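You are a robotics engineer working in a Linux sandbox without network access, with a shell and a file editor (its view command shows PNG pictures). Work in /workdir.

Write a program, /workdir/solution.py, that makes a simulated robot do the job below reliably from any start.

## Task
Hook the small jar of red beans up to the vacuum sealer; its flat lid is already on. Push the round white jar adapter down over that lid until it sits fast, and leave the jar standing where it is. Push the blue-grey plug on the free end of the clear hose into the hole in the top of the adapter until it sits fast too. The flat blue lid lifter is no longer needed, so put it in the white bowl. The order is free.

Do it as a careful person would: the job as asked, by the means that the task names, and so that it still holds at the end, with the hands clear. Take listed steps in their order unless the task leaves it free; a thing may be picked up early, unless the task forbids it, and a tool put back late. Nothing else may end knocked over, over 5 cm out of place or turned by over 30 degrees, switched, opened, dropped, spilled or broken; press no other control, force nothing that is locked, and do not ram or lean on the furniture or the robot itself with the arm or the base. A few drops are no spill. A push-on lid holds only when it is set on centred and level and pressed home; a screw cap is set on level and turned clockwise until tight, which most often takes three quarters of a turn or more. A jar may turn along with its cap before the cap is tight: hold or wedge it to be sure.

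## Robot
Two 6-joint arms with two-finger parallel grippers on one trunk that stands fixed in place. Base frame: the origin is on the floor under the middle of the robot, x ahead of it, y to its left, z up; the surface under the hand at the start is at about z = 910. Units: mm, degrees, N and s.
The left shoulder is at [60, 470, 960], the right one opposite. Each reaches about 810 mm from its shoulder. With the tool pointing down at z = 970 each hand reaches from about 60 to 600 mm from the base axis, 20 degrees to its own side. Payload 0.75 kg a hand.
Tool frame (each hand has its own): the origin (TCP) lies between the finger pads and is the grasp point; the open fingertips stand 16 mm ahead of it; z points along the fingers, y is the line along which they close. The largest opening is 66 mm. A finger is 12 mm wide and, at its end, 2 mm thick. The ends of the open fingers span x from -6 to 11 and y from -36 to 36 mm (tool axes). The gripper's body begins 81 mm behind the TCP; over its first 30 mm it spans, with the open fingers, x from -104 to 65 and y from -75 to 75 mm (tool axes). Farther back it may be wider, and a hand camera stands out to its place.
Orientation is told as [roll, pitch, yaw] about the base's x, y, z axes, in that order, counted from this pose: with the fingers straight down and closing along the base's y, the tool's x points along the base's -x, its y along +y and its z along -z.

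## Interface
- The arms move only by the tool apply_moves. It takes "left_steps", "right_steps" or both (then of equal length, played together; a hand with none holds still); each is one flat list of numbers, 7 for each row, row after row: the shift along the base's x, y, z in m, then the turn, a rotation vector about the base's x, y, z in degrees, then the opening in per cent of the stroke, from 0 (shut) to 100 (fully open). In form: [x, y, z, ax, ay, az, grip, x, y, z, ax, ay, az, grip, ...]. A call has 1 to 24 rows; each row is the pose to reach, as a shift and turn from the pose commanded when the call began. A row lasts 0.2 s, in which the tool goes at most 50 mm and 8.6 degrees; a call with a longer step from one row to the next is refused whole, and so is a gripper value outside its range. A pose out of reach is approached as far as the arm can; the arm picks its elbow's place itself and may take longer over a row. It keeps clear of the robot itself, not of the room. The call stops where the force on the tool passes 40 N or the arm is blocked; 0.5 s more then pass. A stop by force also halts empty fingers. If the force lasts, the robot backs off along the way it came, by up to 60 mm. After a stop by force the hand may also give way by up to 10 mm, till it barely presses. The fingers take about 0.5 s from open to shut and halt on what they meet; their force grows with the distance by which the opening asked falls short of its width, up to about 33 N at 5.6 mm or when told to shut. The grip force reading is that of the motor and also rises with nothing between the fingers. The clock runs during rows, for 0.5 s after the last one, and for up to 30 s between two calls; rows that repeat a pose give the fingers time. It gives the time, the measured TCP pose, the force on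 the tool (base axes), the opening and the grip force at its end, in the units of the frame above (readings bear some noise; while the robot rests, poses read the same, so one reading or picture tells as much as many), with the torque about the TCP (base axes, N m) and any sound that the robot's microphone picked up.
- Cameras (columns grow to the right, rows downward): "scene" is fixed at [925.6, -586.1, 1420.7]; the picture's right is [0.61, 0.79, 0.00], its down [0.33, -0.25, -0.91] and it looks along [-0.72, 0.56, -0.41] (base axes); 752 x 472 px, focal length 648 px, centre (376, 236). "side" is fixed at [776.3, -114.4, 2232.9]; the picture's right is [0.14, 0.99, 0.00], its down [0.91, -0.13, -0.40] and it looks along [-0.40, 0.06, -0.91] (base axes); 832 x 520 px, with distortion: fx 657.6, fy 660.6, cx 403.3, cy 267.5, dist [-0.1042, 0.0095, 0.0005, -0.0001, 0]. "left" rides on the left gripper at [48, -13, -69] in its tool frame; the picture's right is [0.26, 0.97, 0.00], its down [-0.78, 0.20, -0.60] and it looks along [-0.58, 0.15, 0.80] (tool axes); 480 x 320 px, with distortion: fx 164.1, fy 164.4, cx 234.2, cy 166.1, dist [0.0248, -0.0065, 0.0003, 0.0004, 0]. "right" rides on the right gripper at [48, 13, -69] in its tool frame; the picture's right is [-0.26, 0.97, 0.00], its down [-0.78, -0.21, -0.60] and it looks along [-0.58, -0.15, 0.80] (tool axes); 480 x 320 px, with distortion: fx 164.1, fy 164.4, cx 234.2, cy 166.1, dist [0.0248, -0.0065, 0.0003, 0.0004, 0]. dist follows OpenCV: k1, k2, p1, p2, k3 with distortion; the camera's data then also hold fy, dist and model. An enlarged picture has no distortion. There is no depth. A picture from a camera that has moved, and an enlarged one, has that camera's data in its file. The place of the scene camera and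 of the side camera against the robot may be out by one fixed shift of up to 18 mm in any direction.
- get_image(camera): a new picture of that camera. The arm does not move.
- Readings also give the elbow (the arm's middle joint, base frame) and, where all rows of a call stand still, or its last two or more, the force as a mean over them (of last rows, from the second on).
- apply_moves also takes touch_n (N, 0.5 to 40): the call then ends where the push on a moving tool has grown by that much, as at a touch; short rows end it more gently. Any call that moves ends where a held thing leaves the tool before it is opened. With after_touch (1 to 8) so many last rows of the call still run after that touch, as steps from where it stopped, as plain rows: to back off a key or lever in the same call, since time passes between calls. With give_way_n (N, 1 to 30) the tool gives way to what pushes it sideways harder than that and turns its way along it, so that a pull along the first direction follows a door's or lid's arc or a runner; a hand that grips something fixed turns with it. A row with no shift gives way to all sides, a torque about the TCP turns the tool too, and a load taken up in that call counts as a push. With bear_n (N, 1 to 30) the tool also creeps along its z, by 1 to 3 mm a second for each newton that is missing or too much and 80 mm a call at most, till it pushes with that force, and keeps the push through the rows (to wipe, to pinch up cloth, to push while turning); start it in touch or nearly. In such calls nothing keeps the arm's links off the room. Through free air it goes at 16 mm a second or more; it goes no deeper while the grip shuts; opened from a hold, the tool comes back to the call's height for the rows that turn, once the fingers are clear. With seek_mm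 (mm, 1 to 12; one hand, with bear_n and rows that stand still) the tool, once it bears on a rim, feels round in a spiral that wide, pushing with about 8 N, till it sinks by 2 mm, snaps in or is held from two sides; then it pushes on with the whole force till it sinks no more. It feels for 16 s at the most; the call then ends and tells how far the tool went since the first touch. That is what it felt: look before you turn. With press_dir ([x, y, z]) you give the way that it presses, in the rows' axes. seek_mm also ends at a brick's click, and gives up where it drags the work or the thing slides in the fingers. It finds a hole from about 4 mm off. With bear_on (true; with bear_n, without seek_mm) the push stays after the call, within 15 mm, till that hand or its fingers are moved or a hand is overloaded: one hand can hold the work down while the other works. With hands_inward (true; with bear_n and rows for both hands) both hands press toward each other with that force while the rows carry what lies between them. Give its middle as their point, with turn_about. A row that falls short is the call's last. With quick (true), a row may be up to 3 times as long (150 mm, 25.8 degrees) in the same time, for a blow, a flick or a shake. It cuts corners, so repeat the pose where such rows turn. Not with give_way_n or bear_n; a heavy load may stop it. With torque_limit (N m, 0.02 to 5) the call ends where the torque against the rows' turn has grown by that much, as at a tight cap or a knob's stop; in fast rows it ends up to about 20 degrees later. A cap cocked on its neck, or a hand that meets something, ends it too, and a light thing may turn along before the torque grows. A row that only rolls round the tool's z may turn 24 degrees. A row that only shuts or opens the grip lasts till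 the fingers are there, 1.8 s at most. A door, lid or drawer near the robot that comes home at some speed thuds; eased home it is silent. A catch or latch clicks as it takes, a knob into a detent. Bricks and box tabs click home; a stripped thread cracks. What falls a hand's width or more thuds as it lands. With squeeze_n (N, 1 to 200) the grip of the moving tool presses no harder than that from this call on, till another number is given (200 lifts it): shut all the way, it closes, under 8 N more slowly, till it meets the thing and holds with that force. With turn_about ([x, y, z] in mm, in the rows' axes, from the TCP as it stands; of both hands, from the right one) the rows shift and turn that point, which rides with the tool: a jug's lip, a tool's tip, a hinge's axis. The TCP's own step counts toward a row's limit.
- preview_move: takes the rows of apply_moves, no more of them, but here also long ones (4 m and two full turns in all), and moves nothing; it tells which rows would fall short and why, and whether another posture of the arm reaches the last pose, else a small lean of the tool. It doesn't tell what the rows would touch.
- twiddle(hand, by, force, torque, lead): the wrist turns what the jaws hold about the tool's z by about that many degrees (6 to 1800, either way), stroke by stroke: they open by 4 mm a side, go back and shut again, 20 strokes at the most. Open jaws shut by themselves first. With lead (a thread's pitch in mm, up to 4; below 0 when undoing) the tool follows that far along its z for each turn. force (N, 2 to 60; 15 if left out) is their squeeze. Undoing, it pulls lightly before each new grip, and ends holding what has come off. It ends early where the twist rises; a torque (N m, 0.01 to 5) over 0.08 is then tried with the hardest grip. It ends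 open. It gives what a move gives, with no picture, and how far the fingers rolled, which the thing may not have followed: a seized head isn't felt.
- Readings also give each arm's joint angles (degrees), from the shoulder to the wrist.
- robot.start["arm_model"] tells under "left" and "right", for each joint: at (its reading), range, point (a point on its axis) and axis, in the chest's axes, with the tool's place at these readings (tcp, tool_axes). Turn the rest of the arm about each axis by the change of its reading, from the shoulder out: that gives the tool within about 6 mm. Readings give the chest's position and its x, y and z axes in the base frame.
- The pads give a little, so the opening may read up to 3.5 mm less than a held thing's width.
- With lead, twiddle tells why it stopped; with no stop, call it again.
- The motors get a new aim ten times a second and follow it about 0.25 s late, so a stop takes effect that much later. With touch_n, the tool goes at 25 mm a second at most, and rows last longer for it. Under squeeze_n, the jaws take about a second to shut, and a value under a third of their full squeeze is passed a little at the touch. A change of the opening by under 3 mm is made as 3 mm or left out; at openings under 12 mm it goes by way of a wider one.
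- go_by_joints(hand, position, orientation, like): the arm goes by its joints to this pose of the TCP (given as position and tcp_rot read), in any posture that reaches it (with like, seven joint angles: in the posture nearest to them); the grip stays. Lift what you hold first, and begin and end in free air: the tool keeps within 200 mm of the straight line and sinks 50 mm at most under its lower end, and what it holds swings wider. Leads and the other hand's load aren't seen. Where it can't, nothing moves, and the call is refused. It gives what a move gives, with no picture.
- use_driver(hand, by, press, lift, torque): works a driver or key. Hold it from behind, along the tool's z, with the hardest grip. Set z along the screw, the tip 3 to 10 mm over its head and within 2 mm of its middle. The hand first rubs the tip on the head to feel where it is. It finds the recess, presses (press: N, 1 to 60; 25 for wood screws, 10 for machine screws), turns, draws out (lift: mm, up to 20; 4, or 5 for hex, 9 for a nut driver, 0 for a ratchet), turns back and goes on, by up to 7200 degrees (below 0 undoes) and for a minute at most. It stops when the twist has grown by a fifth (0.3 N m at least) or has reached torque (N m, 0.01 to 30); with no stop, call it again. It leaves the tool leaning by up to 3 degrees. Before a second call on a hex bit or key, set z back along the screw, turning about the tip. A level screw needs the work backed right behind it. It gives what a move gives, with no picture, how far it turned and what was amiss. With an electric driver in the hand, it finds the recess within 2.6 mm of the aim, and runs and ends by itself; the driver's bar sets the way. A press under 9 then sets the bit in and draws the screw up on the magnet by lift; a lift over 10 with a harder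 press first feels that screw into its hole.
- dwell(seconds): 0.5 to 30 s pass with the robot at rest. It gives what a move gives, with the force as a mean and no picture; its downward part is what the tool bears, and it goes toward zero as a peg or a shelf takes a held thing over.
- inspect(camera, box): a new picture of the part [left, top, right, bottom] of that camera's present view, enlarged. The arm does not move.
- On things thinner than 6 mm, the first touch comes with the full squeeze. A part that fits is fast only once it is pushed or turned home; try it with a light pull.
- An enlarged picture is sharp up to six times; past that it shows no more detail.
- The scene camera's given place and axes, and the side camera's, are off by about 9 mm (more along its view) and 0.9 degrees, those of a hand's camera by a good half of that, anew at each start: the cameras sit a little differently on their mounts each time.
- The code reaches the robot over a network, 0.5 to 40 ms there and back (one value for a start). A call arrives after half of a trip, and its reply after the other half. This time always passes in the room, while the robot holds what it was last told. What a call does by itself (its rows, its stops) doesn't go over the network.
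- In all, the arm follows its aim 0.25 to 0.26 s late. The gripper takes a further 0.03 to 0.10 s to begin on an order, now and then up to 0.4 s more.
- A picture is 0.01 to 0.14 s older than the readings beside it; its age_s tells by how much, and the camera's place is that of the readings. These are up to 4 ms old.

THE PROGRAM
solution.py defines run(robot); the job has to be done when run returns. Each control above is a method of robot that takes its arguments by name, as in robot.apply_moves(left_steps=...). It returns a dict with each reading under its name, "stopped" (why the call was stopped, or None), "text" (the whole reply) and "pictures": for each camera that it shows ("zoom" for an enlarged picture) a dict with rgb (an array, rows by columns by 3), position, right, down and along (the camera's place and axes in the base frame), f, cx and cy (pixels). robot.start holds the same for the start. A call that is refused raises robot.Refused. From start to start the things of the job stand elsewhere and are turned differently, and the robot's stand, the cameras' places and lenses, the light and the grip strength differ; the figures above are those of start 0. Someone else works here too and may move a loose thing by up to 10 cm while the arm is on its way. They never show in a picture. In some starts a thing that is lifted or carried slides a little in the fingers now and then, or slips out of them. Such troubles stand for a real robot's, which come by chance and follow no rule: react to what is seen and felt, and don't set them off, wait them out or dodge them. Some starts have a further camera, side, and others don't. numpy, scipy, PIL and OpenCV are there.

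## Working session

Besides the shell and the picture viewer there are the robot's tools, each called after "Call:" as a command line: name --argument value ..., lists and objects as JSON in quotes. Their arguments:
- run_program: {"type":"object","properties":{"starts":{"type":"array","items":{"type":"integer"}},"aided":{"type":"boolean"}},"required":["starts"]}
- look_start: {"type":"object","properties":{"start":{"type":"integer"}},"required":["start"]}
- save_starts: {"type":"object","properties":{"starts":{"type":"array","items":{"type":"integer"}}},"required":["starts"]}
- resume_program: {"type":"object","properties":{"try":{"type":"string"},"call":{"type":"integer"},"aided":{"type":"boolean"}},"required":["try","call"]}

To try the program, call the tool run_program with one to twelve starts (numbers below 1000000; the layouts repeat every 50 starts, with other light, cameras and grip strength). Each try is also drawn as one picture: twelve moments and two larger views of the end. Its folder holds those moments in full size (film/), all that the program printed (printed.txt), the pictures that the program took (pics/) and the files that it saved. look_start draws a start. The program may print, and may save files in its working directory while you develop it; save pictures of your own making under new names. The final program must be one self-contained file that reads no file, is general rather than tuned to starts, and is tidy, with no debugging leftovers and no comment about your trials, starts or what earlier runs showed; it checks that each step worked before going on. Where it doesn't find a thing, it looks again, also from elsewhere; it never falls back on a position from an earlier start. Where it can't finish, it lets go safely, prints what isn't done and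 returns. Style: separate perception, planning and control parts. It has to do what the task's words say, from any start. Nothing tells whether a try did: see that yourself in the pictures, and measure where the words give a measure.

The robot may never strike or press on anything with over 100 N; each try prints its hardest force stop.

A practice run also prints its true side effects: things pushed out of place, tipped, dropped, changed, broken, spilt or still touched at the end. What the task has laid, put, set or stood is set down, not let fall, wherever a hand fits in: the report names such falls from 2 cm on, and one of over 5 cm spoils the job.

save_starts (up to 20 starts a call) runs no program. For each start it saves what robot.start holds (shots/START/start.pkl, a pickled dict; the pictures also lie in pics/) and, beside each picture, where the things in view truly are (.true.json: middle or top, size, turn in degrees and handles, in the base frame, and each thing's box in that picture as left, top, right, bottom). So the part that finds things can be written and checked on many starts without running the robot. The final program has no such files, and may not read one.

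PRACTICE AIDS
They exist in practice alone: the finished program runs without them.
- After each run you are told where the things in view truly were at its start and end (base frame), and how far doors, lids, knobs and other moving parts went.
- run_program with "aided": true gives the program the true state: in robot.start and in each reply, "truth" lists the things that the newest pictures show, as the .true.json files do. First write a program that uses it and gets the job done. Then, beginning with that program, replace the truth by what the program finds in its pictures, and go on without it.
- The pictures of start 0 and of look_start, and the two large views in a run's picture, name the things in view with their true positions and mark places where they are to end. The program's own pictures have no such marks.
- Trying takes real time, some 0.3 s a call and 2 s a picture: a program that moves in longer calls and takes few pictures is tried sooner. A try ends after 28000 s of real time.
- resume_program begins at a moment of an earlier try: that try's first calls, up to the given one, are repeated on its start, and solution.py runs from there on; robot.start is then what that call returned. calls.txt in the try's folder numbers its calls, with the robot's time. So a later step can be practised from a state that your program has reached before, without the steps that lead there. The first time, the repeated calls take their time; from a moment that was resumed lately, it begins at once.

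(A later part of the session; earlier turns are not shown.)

Call:
run_program --starts '[782,784,785,786,787,788,790]'

```text
start 782: the program ran to its end; ended at 437 s after 276 calls; force stops 0; side effects: none; picture: runs/054_start782/film.png
truly, at the start (base frame, mm): sealed bean jar middle [307.0, 182.0, 971.0], turned 40.0 degrees; jar sealer adapter middle [492.0, -58.0, 936.0], turned 170.0 degrees; lid lifter middle [291.0, 10.0, 919.0], turned 89.0 degrees; used dish top [375.0, -237.0, 918.0], turned -157.0 degrees; sealed bean jar lid middle [307.0, 182.0, 1032.0], turned -30.0 degrees; used dish middle [375.0, -237.0, 944.0], turned -157.0 degrees; grey hose plug middle [442.0, 289.0, 916.0], turned -78.0 degrees; clear hose middle [609.0, 240.0, 956.0]
truly, at the end (base frame, mm): sealed bean jar middle [306.0, 186.0, 971.0], turned 40.0 degrees; jar sealer adapter middle [306.0, 186.0, 1044.0], turned 141.0 degrees; lid lifter middle [375.0, -238.0, 956.0], turned 90.0 degrees; used dish top [375.0, -237.0, 918.0], turned -157.0 degrees; grey hose plug middle [306.0, 186.0, 1077.0], turned 71.0 degrees; sealed bean jar lid middle [306.0, 186.0, 1032.0], turned -28.0 degrees; used dish middle [375.0, -237.0, 944.0], turned -157.0 degrees; clear hose middle [519.0, 215.0, 1068.0]; spare jar lid middle [545.0, -435.0, 912.0], turned -50.0 degrees; empty pint jar middle [590.0, -650.0, 971.0], turned -80.0 degrees; kitchen scale tare button middle [464.0, 775.0, 929.0], slid to -0.0 (shut 0.0, open 2.0); bent used jar lid middle [525.0, -728.0, 914.0], turned 110.0 degrees; screw band middle [685.0, 422.0, 919.0], turned -90.0 degrees
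truly, parts that move: kitchen scale tare button slides from 0 (shut) to 2 (open) mm: -0 at the start, -0 to -0 on the way, -0 at the end; top right unit drawer slides from 0 (shut) to 475 (open) mm: 0 at the start, 0 to 0 on the way, 0 at the end; sealer lock lever turns from 0 (shut) to 75 (open) degrees: 0 at the start, 0 to 0 on the way, -0 at the end; sealer lid turns from 0 (shut) to 100 (open) degrees: -0 at the start, -0 to -0 on the way, -0 at the end; stop button slides from 0 (shut) to 2 (open) mm: -0 at the start, -0 to -0 on the way, -0 at the end; seal button slides from 0 (shut) to 2 (open) mm: -0 at the start, -0 to -0 on the way, -0 at the end; vacuum button slides from 0 (shut) to 2 (open) mm: -0 at the start, -0 to -0 on the way, -0 at the end; right middle cupboard door turns from 0 (shut) to 108 (open) degrees: 0 at the start, 0 to 0 on the way, 0 at the end

start 784: the program ran to its end; ended at 389 s after 227 calls; force stops 0; side effects: none; picture: runs/054_start784/film.png
truly, at the start (base frame, mm): sealed bean jar middle [364.0, 258.0, 971.0], turned -105.0 degrees; jar sealer adapter middle [475.0, 28.0, 936.0], turned -13.0 degrees; lid lifter middle [339.0, 18.0, 919.0], turned 52.0 degrees; used dish top [339.0, -186.0, 918.0], turned 143.0 degrees; sealed bean jar lid middle [364.0, 258.0, 1032.0], turned -175.0 degrees; grey hose plug middle [442.0, 339.0, 916.0], turned -78.0 degrees; spare jar lid middle [545.0, -385.0, 912.0], turned -50.0 degrees; used dish middle [339.0, -186.0, 944.0], turned 143.0 degrees; empty pint jar middle [590.0, -600.0, 971.0], turned -80.0 degrees; clear hose middle [609.0, 290.0, 956.0]; bent used jar lid middle [525.0, -678.0, 914.0], turned 110.0 degrees; top right unit drawer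 middle [457.0, -455.0, 781.0], slid to 0.0 (shut 0.0, open 475.0)
truly, at the end (base frame, mm): sealed bean jar middle [365.0, 260.0, 971.0], turned -104.0 degrees; jar sealer adapter middle [365.0, 260.0, 1044.0], turned -12.0 degrees; lid lifter middle [338.0, -187.0, 957.0], turned 51.0 degrees; used dish top [339.0, -186.0, 918.0], turned 142.0 degrees; grey hose plug middle [365.0, 260.0, 1077.0], turned 76.0 degrees; sealed bean jar lid middle [365.0, 260.0, 1032.0], turned -172.0 degrees; clear hose middle [556.0, 278.0, 1068.0]; spare jar lid middle [545.0, -385.0, 912.0], turned -50.0 degrees; empty pint jar middle [590.0, -600.0, 971.0], turned -80.0 degrees; used dish middle [339.0, -186.0, 944.0], turned 142.0 degrees; bent used jar lid middle [525.0, -678.0, 914.0], turned 110.0 degrees; screw band middle [685.0, 472.0, 919.0], turned -90.0 degrees
truly, parts that move: top right unit drawer slides from 0 (shut) to 475 (open) mm: 0 at the start, 0 to 0 on the way, 0 at the end; sealer lid turns from 0 (shut) to 100 (open) degrees: -0 at the start, -0 to -0 on the way, -0 at the end; sealer lock lever turns from 0 (shut) to 75 (open) degrees: 0 at the start, 0 to 0 on the way, -0 at the end; vacuum button slides from 0 (shut) to 2 (open) mm: -0 at the start, -0 to -0 on the way, -0 at the end; right middle cupboard door turns from 0 (shut) to 108 (open) degrees: 0 at the start, 0 to 0 on the way, 0 at the end; seal button slides from 0 (shut) to 2 (open) mm: -0 at the start, -0 to -0 on the way, -0 at the end; stop button slides from 0 (shut) to 2 (open) mm: -0 at the start, -0 to -0 on the way, -0 at the end

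start 785: the program ran to its end; ended at 311 s after 195 calls; force stops 0; side effects: none; picture: runs/054_start785/film.png
truly, at the start (base frame, mm): sealed bean jar middle [481.0, 130.0, 971.0], turned 7.0 degrees; jar sealer adapter middle [497.0, -7.0, 936.0], turned 176.0 degrees; lid lifter middle [260.0, 47.0, 919.0], turned 95.0 degrees; used dish top [466.0, -233.0, 918.0], turned 23.0 degrees; sealed bean jar lid middle [481.0, 130.0, 1032.0], turned -63.0 degrees; used dish middle [466.0, -233.0, 944.0], turned 23.0 degrees; kitchen scale tare button middle [464.0, 775.0, 929.0], slid to -0.0 (shut 0.0, open 2.0); kitchen scale middle [550.0, 830.0, 919.0], turned -90.0 degrees; dehydrator timer dial middle [661.0, 725.0, 1020.0], turned to 0.0 degrees (shut 0.0, open 270.0)
truly, at the end (base frame, mm): sealed bean jar middle [477.0, 131.0, 971.0], turned 8.0 degrees; jar sealer adapter middle [477.0, 131.0, 1044.0], turned 176.0 degrees; lid lifter middle [467.0, -233.0, 956.0], turned 95.0 degrees; used dish top [466.0, -232.0, 918.0], turned 23.0 degrees; spare jar lid middle [545.0, -435.0, 912.0], turned -50.0 degrees; used dish middle [466.0, -232.0, 944.0], turned 23.0 degrees; empty pint jar middle [590.0, -650.0, 971.0], turned -80.0 degrees; grey hose plug middle [477.0, 131.0, 1077.0], turned 82.0 degrees; sealed bean jar lid middle [477.0, 131.0, 1032.0], turned -61.0 degrees; bent used jar lid middle [525.0, -728.0, 914.0], turned 110.0 degrees; kitchen scale tare button middle [464.0, 775.0, 929.0], slid to -0.0 (shut 0.0, open 2.0); clear hose middle [620.0, 188.0, 1057.0]
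truly, parts that move: kitchen scale tare button slides from 0 (shut) to 2 (open) mm: -0 at the start, -0 to -0 on the way, -0 at the end; dehydrator timer dial turns from 0 (shut) to 270 (open) degrees: 0 at the start, 0 to 0 on the way, 0 at the end; top right unit drawer slides from 0 (shut) to 475 (open) mm: 0 at the start, 0 to 0 on the way, 0 at the end; sealer lock lever turns from 0 (shut) to 75 (open) degrees: 0 at the start, 0 to 0 on the way, -0 at the end; sealer lid turns from 0 (shut) to 100 (open) degrees: -0 at the start, -0 to -0 on the way, -0 at the end; seal button slides from 0 (shut) to 2 (open) mm: -0 at the start, -0 to -0 on the way, -0 at the end; stop button slides from 0 (shut) to 2 (open) mm: -0 at the start, -0 to -0 on the way, -0 at the end; vacuum button slides from 0 (shut) to 2 (open) mm: -0 at the start, -0 to -0 on the way, -0 at the end

start 786: the program ran to its end; ended at 549 s after 377 calls; force stops 1, the hardest at 40 N; side effects: none; picture: runs/054_start786/film.png
truly, at the start (base frame, mm): sealed bean jar middle [500.0, 241.0, 971.0], turned 78.0 degrees; jar sealer adapter middle [485.0, 119.0, 936.0], turned -114.0 degrees; lid lifter middle [366.0, 83.0, 919.0], turned -115.0 degrees; used dish top [336.0, -140.0, 918.0], turned 94.0 degrees; sealed bean jar lid middle [500.0, 240.0, 1032.0], turned 8.0 degrees; grey hose plug middle [442.0, 339.0, 916.0], turned -84.0 degrees; spare jar lid middle [545.0, -385.0, 912.0], turned -50.0 degrees; empty pint jar middle [590.0, -600.0, 971.0], turned -80.0 degrees; bent used jar lid middle [525.0, -678.0, 914.0], turned 110.0 degrees; used dish middle [336.0, -140.0, 944.0], turned 94.0 degrees; top right unit drawer middle [457.0, -455.0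, 781.0], slid to 0.0 (shut 0.0, open 475.0); clear hose middle [622.0, 313.0, 956.0]
truly, at the end (base frame, mm): sealed bean jar middle [501.0, 241.0, 971.0], turned 79.0 degrees; jar sealer adapter middle [501.0, 241.0, 1044.0], turned -114.0 degrees; lid lifter middle [336.0, -139.0, 956.0], turned -114.0 degrees; used dish top [336.0, -140.0, 918.0], turned 94.0 degrees; grey hose plug middle [501.0, 241.0, 1077.0], turned 96.0 degrees; sealed bean jar lid middle [501.0, 241.0, 1032.0], turned 11.0 degrees; spare jar lid middle [545.0, -385.0, 912.0], turned -50.0 degrees; empty pint jar middle [590.0, -600.0, 971.0], turned -80.0 degrees; clear hose middle [637.0, 270.0, 1041.0]; used dish middle [336.0, -140.0, 944.0], turned 94.0 degrees; top right unit drawer middle [457.0, -455.0, 781.0], slid to 0.0 (shut 0.0, open 475.0); screw band middle [685.0, 472.0, 919.0], turned -90.0 degrees
truly, parts that move: top right unit drawer slides from 0 (shut) to 475 (open) mm: 0 at the start, 0 to 0 on the way, 0 at the end; sealer lid turns from 0 (shut) to 100 (open) degrees: -0 at the start, -0 to -0 on the way, -0 at the end; sealer lock lever turns from 0 (shut) to 75 (open) degrees: 0 at the start, 0 to 0 on the way, -0 at the end; vacuum button slides from 0 (shut) to 2 (open) mm: -0 at the start, -0 to -0 on the way, -0 at the end; stop button slides from 0 (shut) to 2 (open) mm: -0 at the start, -0 to -0 on the way, -0 at the end; seal button slides from 0 (shut) to 2 (open) mm: -0 at the start, -0 to -0 on the way, -0 at the end; right middle cupboard door turns from 0 (shut) to 108 (open) degrees: 0 at the start, 0 to 0 on the way, 0 at the end; dial turns from 0 (shut) to 355 (open) degrees: 0 at the start, 0 to 0 on the way, 0 at the end
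Trouble: the plug could not be lined up

start 787: the program ran to its end; ended at 281 s after 186 calls; force stops 0; side effects: none; picture: runs/054_start787/film.png
truly, at the start (base frame, mm): sealed bean jar middle [401.0, 199.0, 971.0], turned -76.0 degrees; jar sealer adapter middle [417.0, 82.0, 936.0], turned 97.0 degrees; lid lifter middle [295.0, 121.0, 919.0], turned -92.0 degrees; used dish top [413.0, -224.0, 918.0], turned -111.0 degrees; sealed bean jar lid middle [401.0, 199.0, 1032.0], turned -146.0 degrees; grey hose plug middle [442.0, 339.0, 916.0], turned -78.0 degrees; used dish middle [413.0, -224.0, 944.0], turned -111.0 degrees; spare jar lid middle [545.0, -385.0, 912.0], turned -50.0 degrees; empty pint jar middle [590.0, -600.0, 971.0], turned -80.0 degrees; clear hose middle [609.0, 290.0, 956.0]; bent used jar lid middle [525.0, -678.0, 914.0], turned 110.0 degrees; top right unit drawer middle [457.0, -455.0, 781.0], slid to 0.0 (shut 0.0, open 475.0)
truly, at the end (base frame, mm): sealed bean jar middle [401.0, 199.0, 971.0], turned -76.0 degrees; jar sealer adapter middle [401.0, 199.0, 1044.0], turned 68.0 degrees; lid lifter middle [413.0, -223.0, 956.0], turned -92.0 degrees; used dish top [414.0, -224.0, 918.0], turned -111.0 degrees; grey hose plug middle [401.0, 199.0, 1077.0], turned 83.0 degrees; sealed bean jar lid middle [401.0, 199.0, 1032.0], turned -144.0 degrees; used dish middle [414.0, -224.0, 944.0], turned -111.0 degrees; spare jar lid middle [545.0, -385.0, 912.0], turned -50.0 degrees; clear hose middle [577.0, 249.0, 1065.0]; empty pint jar middle [590.0, -600.0, 971.0], turned -80.0 degrees; bent used jar lid middle [525.0, -678.0, 914.0], turned 110.0 degrees; screw band middle [685.0,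 472.0, 919.0], turned -90.0 degrees
truly, parts that move: top right unit drawer slides from 0 (shut) to 475 (open) mm: 0 at the start, 0 to 0 on the way, 0 at the end; sealer lock lever turns from 0 (shut) to 75 (open) degrees: 0 at the start, 0 to 0 on the way, -0 at the end; sealer lid turns from 0 (shut) to 100 (open) degrees: -0 at the start, -0 to -0 on the way, -0 at the end; vacuum button slides from 0 (shut) to 2 (open) mm: -0 at the start, -0 to -0 on the way, -0 at the end; kitchen scale tare button slides from 0 (shut) to 2 (open) mm: -0 at the start, -0 to -0 on the way, -0 at the end; right middle cupboard door turns from 0 (shut) to 108 (open) degrees: 0 at the start, 0 to 0 on the way, 0 at the end; seal button slides from 0 (shut) to 2 (open) mm: -0 at the start, -0 to -0 on the way, -0 at the end

start 788: the program ran to its end; ended at 445 s after 260 calls; force stops 0; side effects: none; picture: runs/054_start788/film.png
truly, at the start (base frame, mm): sealed bean jar middle [317.0, 152.0, 971.0], turned 121.0 degrees; jar sealer adapter middle [497.0, 14.0, 936.0], turned -71.0 degrees; lid lifter middle [365.0, 5.0, 919.0], turned 180.0 degrees; used dish top [461.0, -233.0, 918.0], turned 98.0 degrees; sealed bean jar lid middle [317.0, 152.0, 1032.0], turned 51.0 degrees; grey hose plug middle [442.0, 339.0, 916.0], turned -78.0 degrees; used dish middle [461.0, -233.0, 944.0], turned 98.0 degrees; clear hose middle [609.0, 290.0, 956.0]
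truly, at the end (base frame, mm): sealed bean jar middle [318.0, 151.0, 971.0], turned 121.0 degrees; jar sealer adapter middle [318.0, 151.0, 1044.0], turned -70.0 degrees; lid lifter middle [461.0, -232.0, 956.0], turned 178.0 degrees; used dish top [460.0, -232.0, 918.0], turned 98.0 degrees; grey hose plug middle [318.0, 151.0, 1077.0], turned 74.0 degrees; clear hose middle [524.0, 222.0, 1068.0]; spare jar lid middle [545.0, -385.0, 912.0], turned -50.0 degrees; sealed bean jar lid middle [318.0, 151.0, 1032.0], turned 53.0 degrees; used dish middle [460.0, -232.0, 944.0], turned 98.0 degrees; empty pint jar middle [590.0, -600.0, 971.0], turned -80.0 degrees; bent used jar lid middle [525.0, -678.0, 914.0], turned 110.0 degrees; screw band middle [686.0, 472.0, 919.0], turned -90.0 degrees
truly, parts that move: top right unit drawer slides from 0 (shut) to 475 (open) mm: 0 at the start, 0 to 0 on the way, 0 at the end; sealer lock lever turns from 0 (shut) to 75 (open) degrees: 0 at the start, 0 to 0 on the way, 0 at the end; sealer lid turns from 0 (shut) to 100 (open) degrees: -0 at the start, -0 to -0 on the way, -0 at the end; stop button slides from 0 (shut) to 2 (open) mm: -0 at the start, -0 to -0 on the way, -0 at the end; seal button slides from 0 (shut) to 2 (open) mm: -0 at the start, -0 to -0 on the way, -0 at the end; vacuum button slides from 0 (shut) to 2 (open) mm: -0 at the start, -0 to -0 on the way, -0 at the end; dial turns from 0 (shut) to 355 (open) degrees: 0 at the start, 0 to 0 on the way, 0 at the end; right middle cupboard door turns from 0 (shut) to 108 (open) degrees: 0 at the start, 0 to 0 on the way, 0 at the end
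Trouble: the right arm was stopped in row 4 (right hand): the held thing left the tool; the commanded pose is now the measured one

start 790: the program ran to its end; ended at 307 s after 204 calls; force stops 0; side effects: none; picture: runs/054_start790/film.png
truly, at the start (base frame, mm): sealed bean jar middle [451.0, 88.0, 971.0], turned 35.0 degrees; jar sealer adapter middle [430.0, -110.0, 936.0], turned -105.0 degrees; lid lifter middle [273.0, -8.0, 919.0], turned 14.0 degrees; used dish top [486.0, -303.0, 918.0], turned -85.0 degrees; sealed bean jar lid middle [451.0, 88.0, 1032.0], turned -35.0 degrees; grey hose plug middle [442.0, 239.0, 916.0], turned -78.0 degrees; used dish middle [486.0, -303.0, 944.0], turned -85.0 degrees; clear hose middle [609.0, 190.0, 956.0]
truly, at the end (base frame, mm): sealed bean jar middle [451.0, 87.0, 971.0], turned 35.0 degrees; jar sealer adapter middle [451.0, 87.0, 1044.0], turned -85.0 degrees; lid lifter middle [487.0, -302.0, 956.0], turned 14.0 degrees; used dish top [488.0, -302.0, 918.0], turned -85.0 degrees; used dish middle [488.0, -302.0, 944.0], turned -85.0 degrees; spare jar lid middle [545.0, -485.0, 912.0], turned -50.0 degrees; kitchen scale tare button middle [464.0, 725.0, 929.0], slid to -0.0 (shut 0.0, open 2.0); empty pint jar middle [590.0, -700.0, 971.0], turned -80.0 degrees; grey hose plug middle [451.0, 88.0, 1077.0], turned 79.0 degrees; dehydrator timer dial middle [661.0, 675.0, 1020.0], turned to 0.0 degrees (shut 0.0, open 270.0); sealed bean jar lid middle [451.0, 87.0, 1032.0], turned -34.0 degrees
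truly, parts that move: kitchen scale tare button slides from 0 (shut) to 2 (open) mm: -0 at the start, -0 to -0 on the way, -0 at the end; dehydrator timer dial turns from 0 (shut) to 270 (open) degrees: 0 at the start, 0 to 0 on the way, 0 at the end; top right unit drawer slides from 0 (shut) to 475 (open) mm: 0 at the start, 0 to 0 on the way, 0 at the end; sealer lock lever turns from 0 (shut) to 75 (open) degrees: 0 at the start, 0 to 0 on the way, -0 at the end; stop button slides from 0 (shut) to 2 (open) mm: -0 at the start, -0 to -0 on the way, -0 at the end; sealer lid turns from 0 (shut) to 100 (open) degrees: -0 at the start, -0 to -0 on the way, -0 at the end; seal button slides from 0 (shut) to 2 (open) mm: -0 at the start, -0 to -0 on the way, -0 at the end; vacuum button slides from 0 (shut) to 2 (open) mm: -0 at the start, -0 to -0 on the way, -0 at the end
```

```bash
cd /workdir && cmp solution.py solution_final_051.py && ls runs/054_start786 && head -3 runs/054_start786/calls.txt | cut -c1-200; grep -n -i -E 'stop|force' runs/054_start786/calls.txt | cut -c1-220 | head; tail -2 runs/054_start786/calls.txt | cut -c1-200
```

```text
calls.txt
film
film.png
pics
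printed.txt
solution.py
1 0.1 s inspect
2 0.3 s inspect
3 4.6 s apply_moves
376 545.5 s apply_moves
377 548.6 s apply_moves
```

View /workdir/runs/054_start786/film.png

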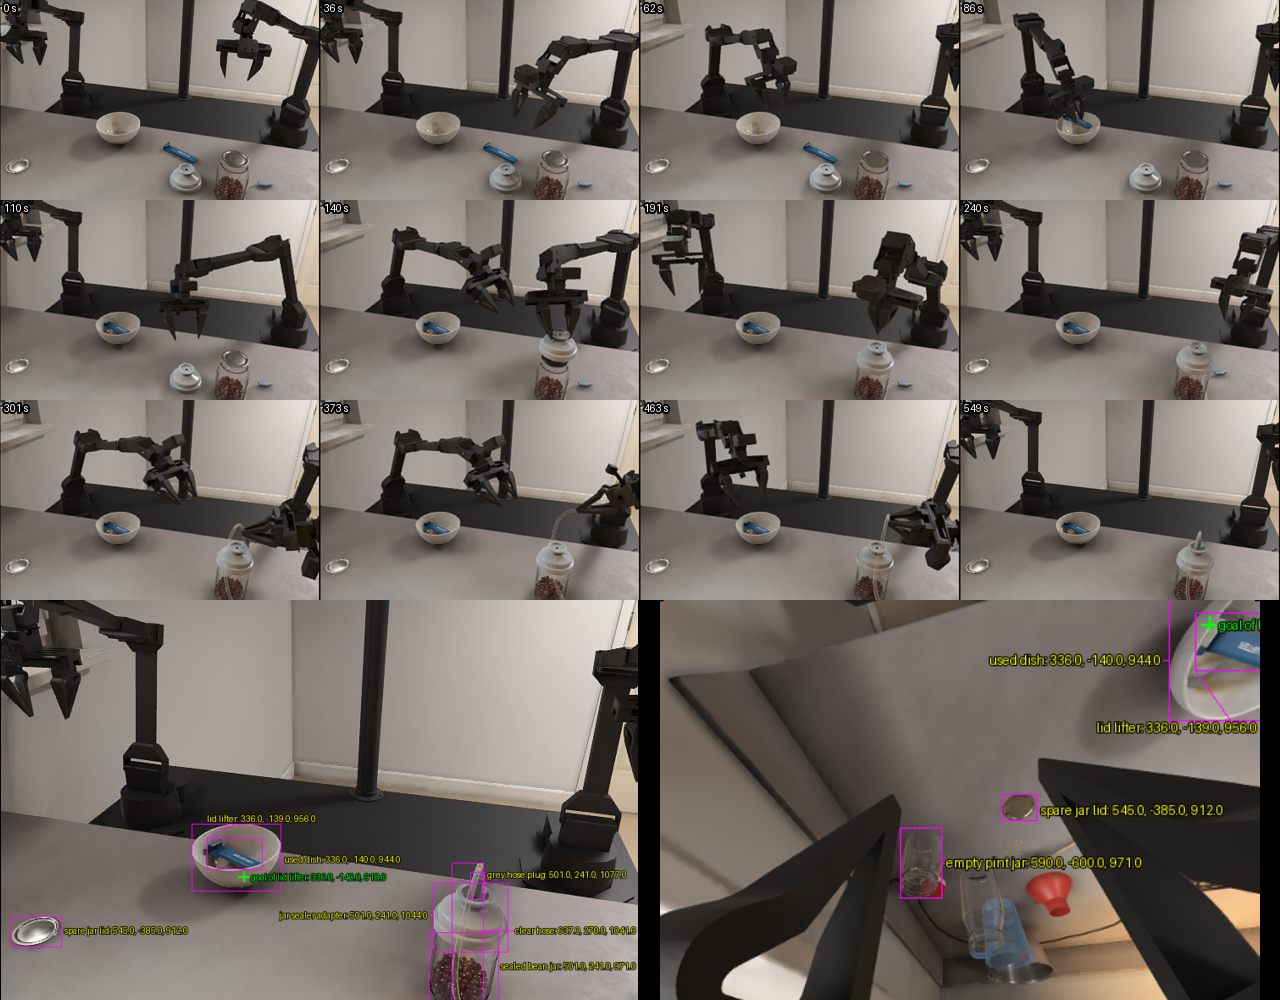

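Call:
run_program --starts '[791,793,794,795,797,798,799]'

```text
start 791: the program ran to its end; ended at 437 s after 267 calls; force stops 0; side effects: none; picture: runs/055_start791/film.png
truly, at the start (base frame, mm): sealed bean jar middle [476.0, 257.0, 971.0], turned 150.0 degrees; jar sealer adapter middle [484.0, 57.0, 936.0], turned -54.0 degrees; lid lifter middle [284.0, 52.0, 919.0], turned 171.0 degrees; used dish top [425.0, -151.0, 918.0], turned 39.0 degrees; sealed bean jar lid middle [476.0, 257.0, 1032.0], turned 80.0 degrees; grey hose plug middle [442.0, 389.0, 916.0], turned -78.0 degrees; empty pint jar middle [590.0, -550.0, 971.0], turned -80.0 degrees; bent used jar lid middle [525.0, -628.0, 914.0], turned 110.0 degrees; spare jar lid middle [545.0, -335.0, 912.0], turned -50.0 degrees; used dish middle [425.0, -151.0, 944.0], turned 39.0 degrees; clear hose middle [609.0, 340.0, 956.0]; vacuum sealer plug middle [680.0, -688.0, 1052.0], turned 180.0 degrees
truly, at the end (base frame, mm): sealed bean jar middle [476.0, 257.0, 971.0], turned 149.0 degrees; jar sealer adapter middle [476.0, 257.0, 1044.0], turned -55.0 degrees; lid lifter middle [426.0, -150.0, 956.0], turned 169.0 degrees; used dish top [425.0, -151.0, 918.0], turned 40.0 degrees; grey hose plug middle [476.0, 258.0, 1077.0], turned 96.0 degrees; sealed bean jar lid middle [476.0, 257.0, 1032.0], turned 81.0 degrees; empty pint jar middle [590.0, -550.0, 971.0], turned -80.0 degrees; bent used jar lid middle [525.0, -628.0, 914.0], turned 110.0 degrees; clear hose middle [620.0, 300.0, 1056.0]; spare jar lid middle [545.0, -335.0, 912.0], turned -50.0 degrees; used dish middle [425.0, -151.0, 944.0], turned 40.0 degrees; vacuum sealer plug middle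 [680.0, -688.0, 1052.0], turned 180.0 degrees; dial middle [705.0, -560.0, 958.0], turned to 0.0 degrees (shut 0.0, open 355.0)
truly, parts that move: sealer lock lever turns from 0 (shut) to 75 (open) degrees: 0 at the start, 0 to 0 on the way, -0 at the end; dial turns from 0 (shut) to 355 (open) degrees: 0 at the start, 0 to 0 on the way, 0 at the end; sealer lid turns from 0 (shut) to 100 (open) degrees: -0 at the start, -0 to -0 on the way, -0 at the end; vacuum button slides from 0 (shut) to 2 (open) mm: -0 at the start, -0 to -0 on the way, -0 at the end; seal button slides from 0 (shut) to 2 (open) mm: -0 at the start, -0 to -0 on the way, -0 at the end; top right unit drawer slides from 0 (shut) to 475 (open) mm: 0 at the start, 0 to 0 on the way, 0 at the end; right middle cupboard door turns from 0 (shut) to 108 (open) degrees: 0 at the start, 0 to 0 on the way, 0 at the end; stop button slides from 0 (shut) to 2 (open) mm: -0 at the start, -0 to -0 on the way, -0 at the end

start 793: the program ran to its end; ended at 497 s after 291 calls; force stops 0; side effects: none; picture: runs/055_start793/film.png
truly, at the start (base frame, mm): sealed bean jar middle [371.0, 316.0, 971.0], turned 6.0 degrees; jar sealer adapter middle [490.0, 155.0, 936.0], turned -39.0 degrees; lid lifter middle [337.0, 95.0, 919.0], turned 25.0 degrees; used dish top [318.0, -277.0, 918.0], turned 70.0 degrees; sealed bean jar lid middle [371.0, 316.0, 1032.0], turned -63.0 degrees; used dish middle [318.0, -277.0, 944.0], turned 70.0 degrees; grey hose plug middle [442.0, 339.0, 916.0], turned -78.0 degrees; spare jar lid middle [545.0, -385.0, 912.0], turned -50.0 degrees; empty pint jar middle [590.0, -600.0, 971.0], turned -80.0 degrees; bent used jar lid middle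 [525.0, -678.0, 914.0], turned 110.0 degrees; clear hose middle [609.0, 290.0, 956.0]; top right unit drawer middle [457.0, -455.0, 781.0], slid to 0.0 (shut 0.0, open 475.0)
truly, at the end (base frame, mm): sealed bean jar middle [371.0, 316.0, 971.0], turned 6.0 degrees; jar sealer adapter middle [371.0, 316.0, 1044.0], turned -44.0 degrees; lid lifter middle [319.0, -276.0, 957.0], turned -2.0 degrees; used dish top [319.0, -276.0, 918.0], turned 71.0 degrees; grey hose plug middle [371.0, 316.0, 1077.0], turned 83.0 degrees; sealed bean jar lid middle [371.0, 316.0, 1032.0], turned -62.0 degrees; used dish middle [319.0, -276.0, 944.0], turned 71.0 degrees; clear hose middle [560.0, 305.0, 1066.0]; spare jar lid middle [545.0, -385.0, 912.0], turned -50.0 degrees; empty pint jar middle [590.0, -600.0, 971.0], turned -80.0 degrees; bent used jar lid middle [525.0, -678.0, 914.0], turned 110.0 degrees; screw band middle [685.0, 472.0, 919.0], turned -90.0 degrees; flat jar lid middle [685.0, 472.0, 912.0], turned 70.0 degrees
truly, parts that move: top right unit drawer slides from 0 (shut) to 475 (open) mm: 0 at the start, 0 to 0 on the way, 0 at the end; kitchen scale tare button slides from 0 (shut) to 2 (open) mm: -0 at the start, -0 to -0 on the way, -0 at the end; sealer lid turns from 0 (shut) to 100 (open) degrees: -0 at the start, -0 to -0 on the way, -0 at the end; sealer lock lever turns from 0 (shut) to 75 (open) degrees: 0 at the start, 0 to 0 on the way, -0 at the end; right middle cupboard door turns from 0 (shut) to 108 (open) degrees: 0 at the start, 0 to 0 on the way, 0 at the end; vacuum button slides from 0 (shut) to 2 (open) mm: -0 at the start, -0 to -0 on the way, -0 at the end; seal button slides from 0 (shut) to 2 (open) mm: -0 at the start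, -0 to -0 on the way, -0 at the end; stop button slides from 0 (shut) to 2 (open) mm: -0 at the start, -0 to -0 on the way, -0 at the end

start 794: the program ran to its end; ended at 364 s after 224 calls; force stops 0; side effects: none; picture: runs/055_start794/film.png
truly, at the start (base frame, mm): sealed bean jar middle [421.0, 181.0, 971.0], turned -14.0 degrees; jar sealer adapter middle [497.0, -53.0, 936.0], turned 73.0 degrees; lid lifter middle [343.0, 38.0, 919.0], turned -89.0 degrees; used dish top [306.0, -211.0, 918.0], turned 132.0 degrees; sealed bean jar lid middle [421.0, 181.0, 1032.0], turned -83.0 degrees; grey hose plug middle [442.0, 289.0, 916.0], turned -78.0 degrees; used dish middle [306.0, -211.0, 944.0], turned 132.0 degrees; spare jar lid middle [545.0, -435.0, 912.0], turned -50.0 degrees; clear hose middle [609.0, 240.0, 956.0]; empty pint jar middle [590.0, -650.0, 971.0], turned -80.0 degrees; top right unit drawer middle [457.0, -505.0, 781.0], slid to 0.0 (shut 0.0, open 475.0); bent used jar lid middle [525.0, -728.0, 914.0], turned 110.0 degrees
truly, at the end (base frame, mm): sealed bean jar middle [421.0, 181.0, 971.0], turned -14.0 degrees; jar sealer adapter middle [421.0, 181.0, 1044.0], turned 52.0 degrees; lid lifter middle [307.0, -209.0, 956.0], turned -90.0 degrees; used dish top [306.0, -210.0, 918.0], turned 132.0 degrees; grey hose plug middle [421.0, 181.0, 1077.0], turned 60.0 degrees; sealed bean jar lid middle [421.0, 181.0, 1032.0], turned -82.0 degrees; spare jar lid middle [545.0, -435.0, 912.0], turned -50.0 degrees; used dish middle [306.0, -210.0, 944.0], turned 132.0 degrees; empty pint jar middle [590.0, -650.0, 971.0], turned -80.0 degrees; clear hose middle [587.0, 207.0, 1062.0]; kitchen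 scale tare button middle [464.0, 775.0, 929.0], slid to -0.0 (shut 0.0, open 2.0); top right unit drawer middle [457.0, -505.0, 781.0], slid to 0.0 (shut 0.0, open 475.0); bent used jar lid middle [525.0, -728.0, 914.0], turned 110.0 degrees; screw band middle [685.0, 422.0, 919.0], turned -90.0 degrees; dehydrator timer dial middle [661.0, 725.0, 1020.0], turned to 0.0 degrees (shut 0.0, open 270.0); flat jar lid middle [685.0, 422.0, 912.0], turned 70.0 degrees
truly, parts that move: top right unit drawer slides from 0 (shut) to 475 (open) mm: 0 at the start, 0 to 0 on the way, 0 at the end; kitchen scale tare button slides from 0 (shut) to 2 (open) mm: -0 at the start, -0 to -0 on the way, -0 at the end; sealer lock lever turns from 0 (shut) to 75 (open) degrees: 0 at the start, 0 to 0 on the way, -0 at the end; sealer lid turns from 0 (shut) to 100 (open) degrees: -0 at the start, -0 to -0 on the way, -0 at the end; stop button slides from 0 (shut) to 2 (open) mm: -0 at the start, -0 to -0 on the way, -0 at the end; seal button slides from 0 (shut) to 2 (open) mm: -0 at the start, -0 to -0 on the way, -0 at the end; vacuum button slides from 0 (shut) to 2 (open) mm: -0 at the start, -0 to -0 on the way, -0 at the end; right middle cupboard door turns from 0 (shut) to 108 (open) degrees: 0 at the start, 0 to 0 on the way, 0 at the end

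start 795: the program ran to its end; ended at 363 s after 221 calls; force stops 0; side effects: none; picture: runs/055_start795/film.png
truly, at the start (base frame, mm): sealed bean jar middle [320.0, 109.0, 971.0], turned -140.0 degrees; jar sealer adapter middle [456.0, 96.0, 936.0], turned 87.0 degrees; lid lifter middle [289.0, 12.0, 919.0], turned -3.0 degrees; used dish top [472.0, -126.0, 918.0], turned 84.0 degrees; sealed bean jar lid middle [320.0, 109.0, 1032.0], turned 150.0 degrees; grey hose plug middle [442.0, 339.0, 916.0], turned -78.0 degrees; spare jar lid middle [545.0, -385.0, 912.0], turned -50.0 degrees; empty pint jar middle [590.0, -600.0, 971.0], turned -80.0 degrees; bent used jar lid middle [525.0, -678.0, 914.0], turned 110.0 degrees; top right unit drawer middle [457.0, -455.0, 781.0], slid to 0.0 (shut 0.0, open 475.0); clear hose middle [609.0, 290.0, 956.0]; used dish middle [472.0, -126.0, 944.0], turned 84.0 degrees
truly, at the end (base frame, mm): sealed bean jar middle [320.0, 108.0, 971.0], turned -140.0 degrees; jar sealer adapter middle [320.0, 108.0, 1044.0], turned 87.0 degrees; lid lifter middle [470.0, -127.0, 956.0], turned 40.0 degrees; used dish top [471.0, -127.0, 918.0], turned 84.0 degrees; spare jar lid middle [545.0, -385.0, 912.0], turned -50.0 degrees; clear hose middle [523.0, 198.0, 1066.0]; empty pint jar middle [590.0, -600.0, 971.0], turned -80.0 degrees; grey hose plug middle [321.0, 109.0, 1077.0], turned 74.0 degrees; bent used jar lid middle [525.0, -678.0, 914.0], turned 110.0 degrees; sealed bean jar lid middle [320.0, 108.0, 1032.0], turned 152.0 degrees; top right unit drawer middle [457.0, -455.0, 781.0], slid to 0.0 (shut 0.0, open 475.0); used dish middle [471.0, -127.0, 944.0], turned 84.0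 degrees; screw band middle [685.0, 472.0, 919.0], turned -90.0 degrees
truly, parts that move: top right unit drawer slides from 0 (shut) to 475 (open) mm: 0 at the start, 0 to 0 on the way, 0 at the end; sealer lock lever turns from 0 (shut) to 75 (open) degrees: 0 at the start, 0 to 0 on the way, 0 at the end; stop button slides from 0 (shut) to 2 (open) mm: -0 at the start, -0 to -0 on the way, -0 at the end; seal button slides from 0 (shut) to 2 (open) mm: -0 at the start, -0 to -0 on the way, -0 at the end; sealer lid turns from 0 (shut) to 100 (open) degrees: -0 at the start, -0 to -0 on the way, -0 at the end; right middle cupboard door turns from 0 (shut) to 108 (open) degrees: 0 at the start, 0 to 0 on the way, 0 at the end; vacuum button slides from 0 (shut) to 2 (open) mm: -0 at the start, -0 to -0 on the way, -0 at the end; dial turns from 0 (shut) to 355 (open) degrees: 0 at the start, 0 to 0 on the way, 0 at the end

start 797: the program ran to its end; ended at 324 s after 192 calls; force stops 0; side effects: none; picture: runs/055_start797/film.png
truly, at the start (base frame, mm): sealed bean jar middle [410.0, 168.0, 971.0], turned -9.0 degrees; jar sealer adapter middle [432.0, -16.0, 936.0], turned 103.0 degrees; lid lifter middle [294.0, -4.0, 919.0], turned -78.0 degrees; used dish top [311.0, -182.0, 918.0], turned -173.0 degrees; sealed bean jar lid middle [410.0, 168.0, 1032.0], turned -79.0 degrees; used dish middle [311.0, -182.0, 944.0], turned -173.0 degrees; grey hose plug middle [442.0, 339.0, 916.0], turned -78.0 degrees; clear hose middle [609.0, 290.0, 956.0]
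truly, at the end (base frame, mm): sealed bean jar middle [410.0, 168.0, 971.0], turned -9.0 degrees; jar sealer adapter middle [410.0, 168.0, 1044.0], turned 105.0 degrees; lid lifter middle [310.0, -180.0, 956.0], turned -78.0 degrees; used dish top [310.0, -180.0, 918.0], turned -172.0 degrees; grey hose plug middle [410.0, 168.0, 1077.0], turned 78.0 degrees; sealed bean jar lid middle [410.0, 168.0, 1032.0], turned -78.0 degrees; spare jar lid middle [545.0, -385.0, 912.0], turned -50.0 degrees; empty pint jar middle [590.0, -600.0, 971.0], turned -80.0 degrees; clear hose middle [582.0, 235.0, 1065.0]; used dish middle [310.0, -180.0, 944.0], turned -172.0 degrees; bent used jar lid middle [525.0, -678.0, 914.0], turned 110.0 degrees
truly, parts that move: top right unit drawer slides from 0 (shut) to 475 (open) mm: 0 at the start, 0 to 0 on the way, 0 at the end; sealer lid turns from 0 (shut) to 100 (open) degrees: -0 at the start, -0 to -0 on the way, -0 at the end; sealer lock lever turns from 0 (shut) to 75 (open) degrees: 0 at the start, 0 to 0 on the way, -0 at the end; vacuum button slides from 0 (shut) to 2 (open) mm: -0 at the start, -0 to -0 on the way, -0 at the end; seal button slides from 0 (shut) to 2 (open) mm: -0 at the start, -0 to -0 on the way, -0 at the end; right middle cupboard door turns from 0 (shut) to 108 (open) degrees: 0 at the start, 0 to 0 on the way, 0 at the end; stop button slides from 0 (shut) to 2 (open) mm: -0 at the start, -0 to -0 on the way, -0 at the end

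start 798: the program ran to its end; ended at 384 s after 255 calls; force stops 0; side effects: none; picture: runs/055_start798/film.png
truly, at the start (base frame, mm): sealed bean jar middle [398.0, 62.0, 971.0], turned -118.0 degrees; jar sealer adapter middle [504.0, -68.0, 936.0], turned 127.0 degrees; lid lifter middle [339.0, -83.0, 919.0], turned -167.0 degrees; used dish top [441.0, -293.0, 918.0], turned 97.0 degrees; sealed bean jar lid middle [398.0, 62.0, 1032.0], turned 172.0 degrees; used dish middle [441.0, -293.0, 944.0], turned 97.0 degrees; grey hose plug middle [492.0, 189.0, 916.0], turned -78.0 degrees; clear hose middle [659.0, 140.0, 956.0]
truly, at the end (base frame, mm): sealed bean jar middle [398.0, 61.0, 971.0], turned -119.0 degrees; jar sealer adapter middle [398.0, 61.0, 1044.0], turned 127.0 degrees; lid lifter middle [441.0, -293.0, 956.0], turned -167.0 degrees; used dish top [440.0, -293.0, 918.0], turned 97.0 degrees; used dish middle [440.0, -293.0, 944.0], turned 97.0 degrees; kitchen scale tare button middle [514.0, 675.0, 929.0], slid to -0.0 (shut 0.0, open 2.0); spare jar lid middle [595.0, -535.0, 912.0], turned -50.0 degrees; grey hose plug middle [398.0, 62.0, 1077.0], turned 69.0 degrees; sealed bean jar lid middle [398.0, 61.0, 1032.0], turned 173.0 degrees
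truly, parts that move: kitchen scale tare button slides from 0 (shut) to 2 (open) mm: -0 at the start, -0 to -0 on the way, -0 at the end; sealer lock lever turns from 0 (shut) to 75 (open) degrees: 0 at the start, 0 to 0 on the way, 0 at the end; top right unit drawer slides from 0 (shut) to 475 (open) mm: 0 at the start, 0 to 0 on the way, 0 at the end; sealer lid turns from 0 (shut) to 100 (open) degrees: -0 at the start, -0 to -0 on the way, -0 at the end; right middle cupboard door turns from 0 (shut) to 108 (open) degrees: 0 at the start, 0 to 0 on the way, 0 at the end

start 799: the program ran to its end; ended at 335 s after 209 calls; force stops 0; side effects: none; picture: runs/055_start799/film.png
truly, at the start (base frame, mm): sealed bean jar middle [463.0, 67.0, 971.0], turned 13.0 degrees; jar sealer adapter middle [499.0, -60.0, 936.0], turned 141.0 degrees; lid lifter middle [287.0, 14.0, 919.0], turned -127.0 degrees; used dish top [441.0, -279.0, 918.0], turned 128.0 degrees; sealed bean jar lid middle [463.0, 67.0, 1032.0], turned -57.0 degrees; grey hose plug middle [442.0, 239.0, 916.0], turned -78.0 degrees; used dish middle [441.0, -279.0, 944.0], turned 128.0 degrees; clear hose middle [609.0, 190.0, 956.0]
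truly, at the end (base frame, mm): sealed bean jar middle [463.0, 66.0, 971.0], turned 13.0 degrees; jar sealer adapter middle [463.0, 66.0, 1044.0], turned 113.0 degrees; lid lifter middle [441.0, -278.0, 956.0], turned -127.0 degrees; used dish top [441.0, -279.0, 918.0], turned 128.0 degrees; used dish middle [441.0, -279.0, 944.0], turned 128.0 degrees; spare jar lid middle [545.0, -485.0, 912.0], turned -50.0 degrees; kitchen scale tare button middle [464.0, 725.0, 929.0], slid to -0.0 (shut 0.0, open 2.0); empty pint jar middle [590.0, -700.0, 971.0], turned -80.0 degrees; dehydrator timer dial middle [661.0, 675.0, 1020.0], turned to 0.0 degrees (shut 0.0, open 270.0); grey hose plug middle [464.0, 67.0, 1077.0], turned 85.0 degrees
truly, parts that move: kitchen scale tare button slides from 0 (shut) to 2 (open) mm: -0 at the start, -0 to -0 on the way, -0 at the end; dehydrator timer dial turns from 0 (shut) to 270 (open) degrees: 0 at the start, 0 to 0 on the way, 0 at the end; top right unit drawer slides from 0 (shut) to 475 (open) mm: 0 at the start, 0 to 0 on the way, 0 at the end; sealer lock lever turns from 0 (shut) to 75 (open) degrees: 0 at the start, 0 to 0 on the way, -0 at the end; sealer lid turns from 0 (shut) to 100 (open) degrees: -0 at the start, -0 to -0 on the way, -0 at the end; seal button slides from 0 (shut) to 2 (open) mm: -0 at the start, -0 to -0 on the way, -0 at the end; vacuum button slides from 0 (shut) to 2 (open) mm: -0 at the start, -0 to -0 on the way, -0 at the end; right middle cupboard door turns from 0 (shut) to 108 (open) degrees: 0 at the start, 0 to 0 on the way, 0 at the end
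```

```bash
cd /workdir && cmp solution.py solution_final_051.py && echo same && python3 -m py_compile solution.py && echo compiles && wc -l solution.py
```

```text
same
compiles
2012 solution.py
```

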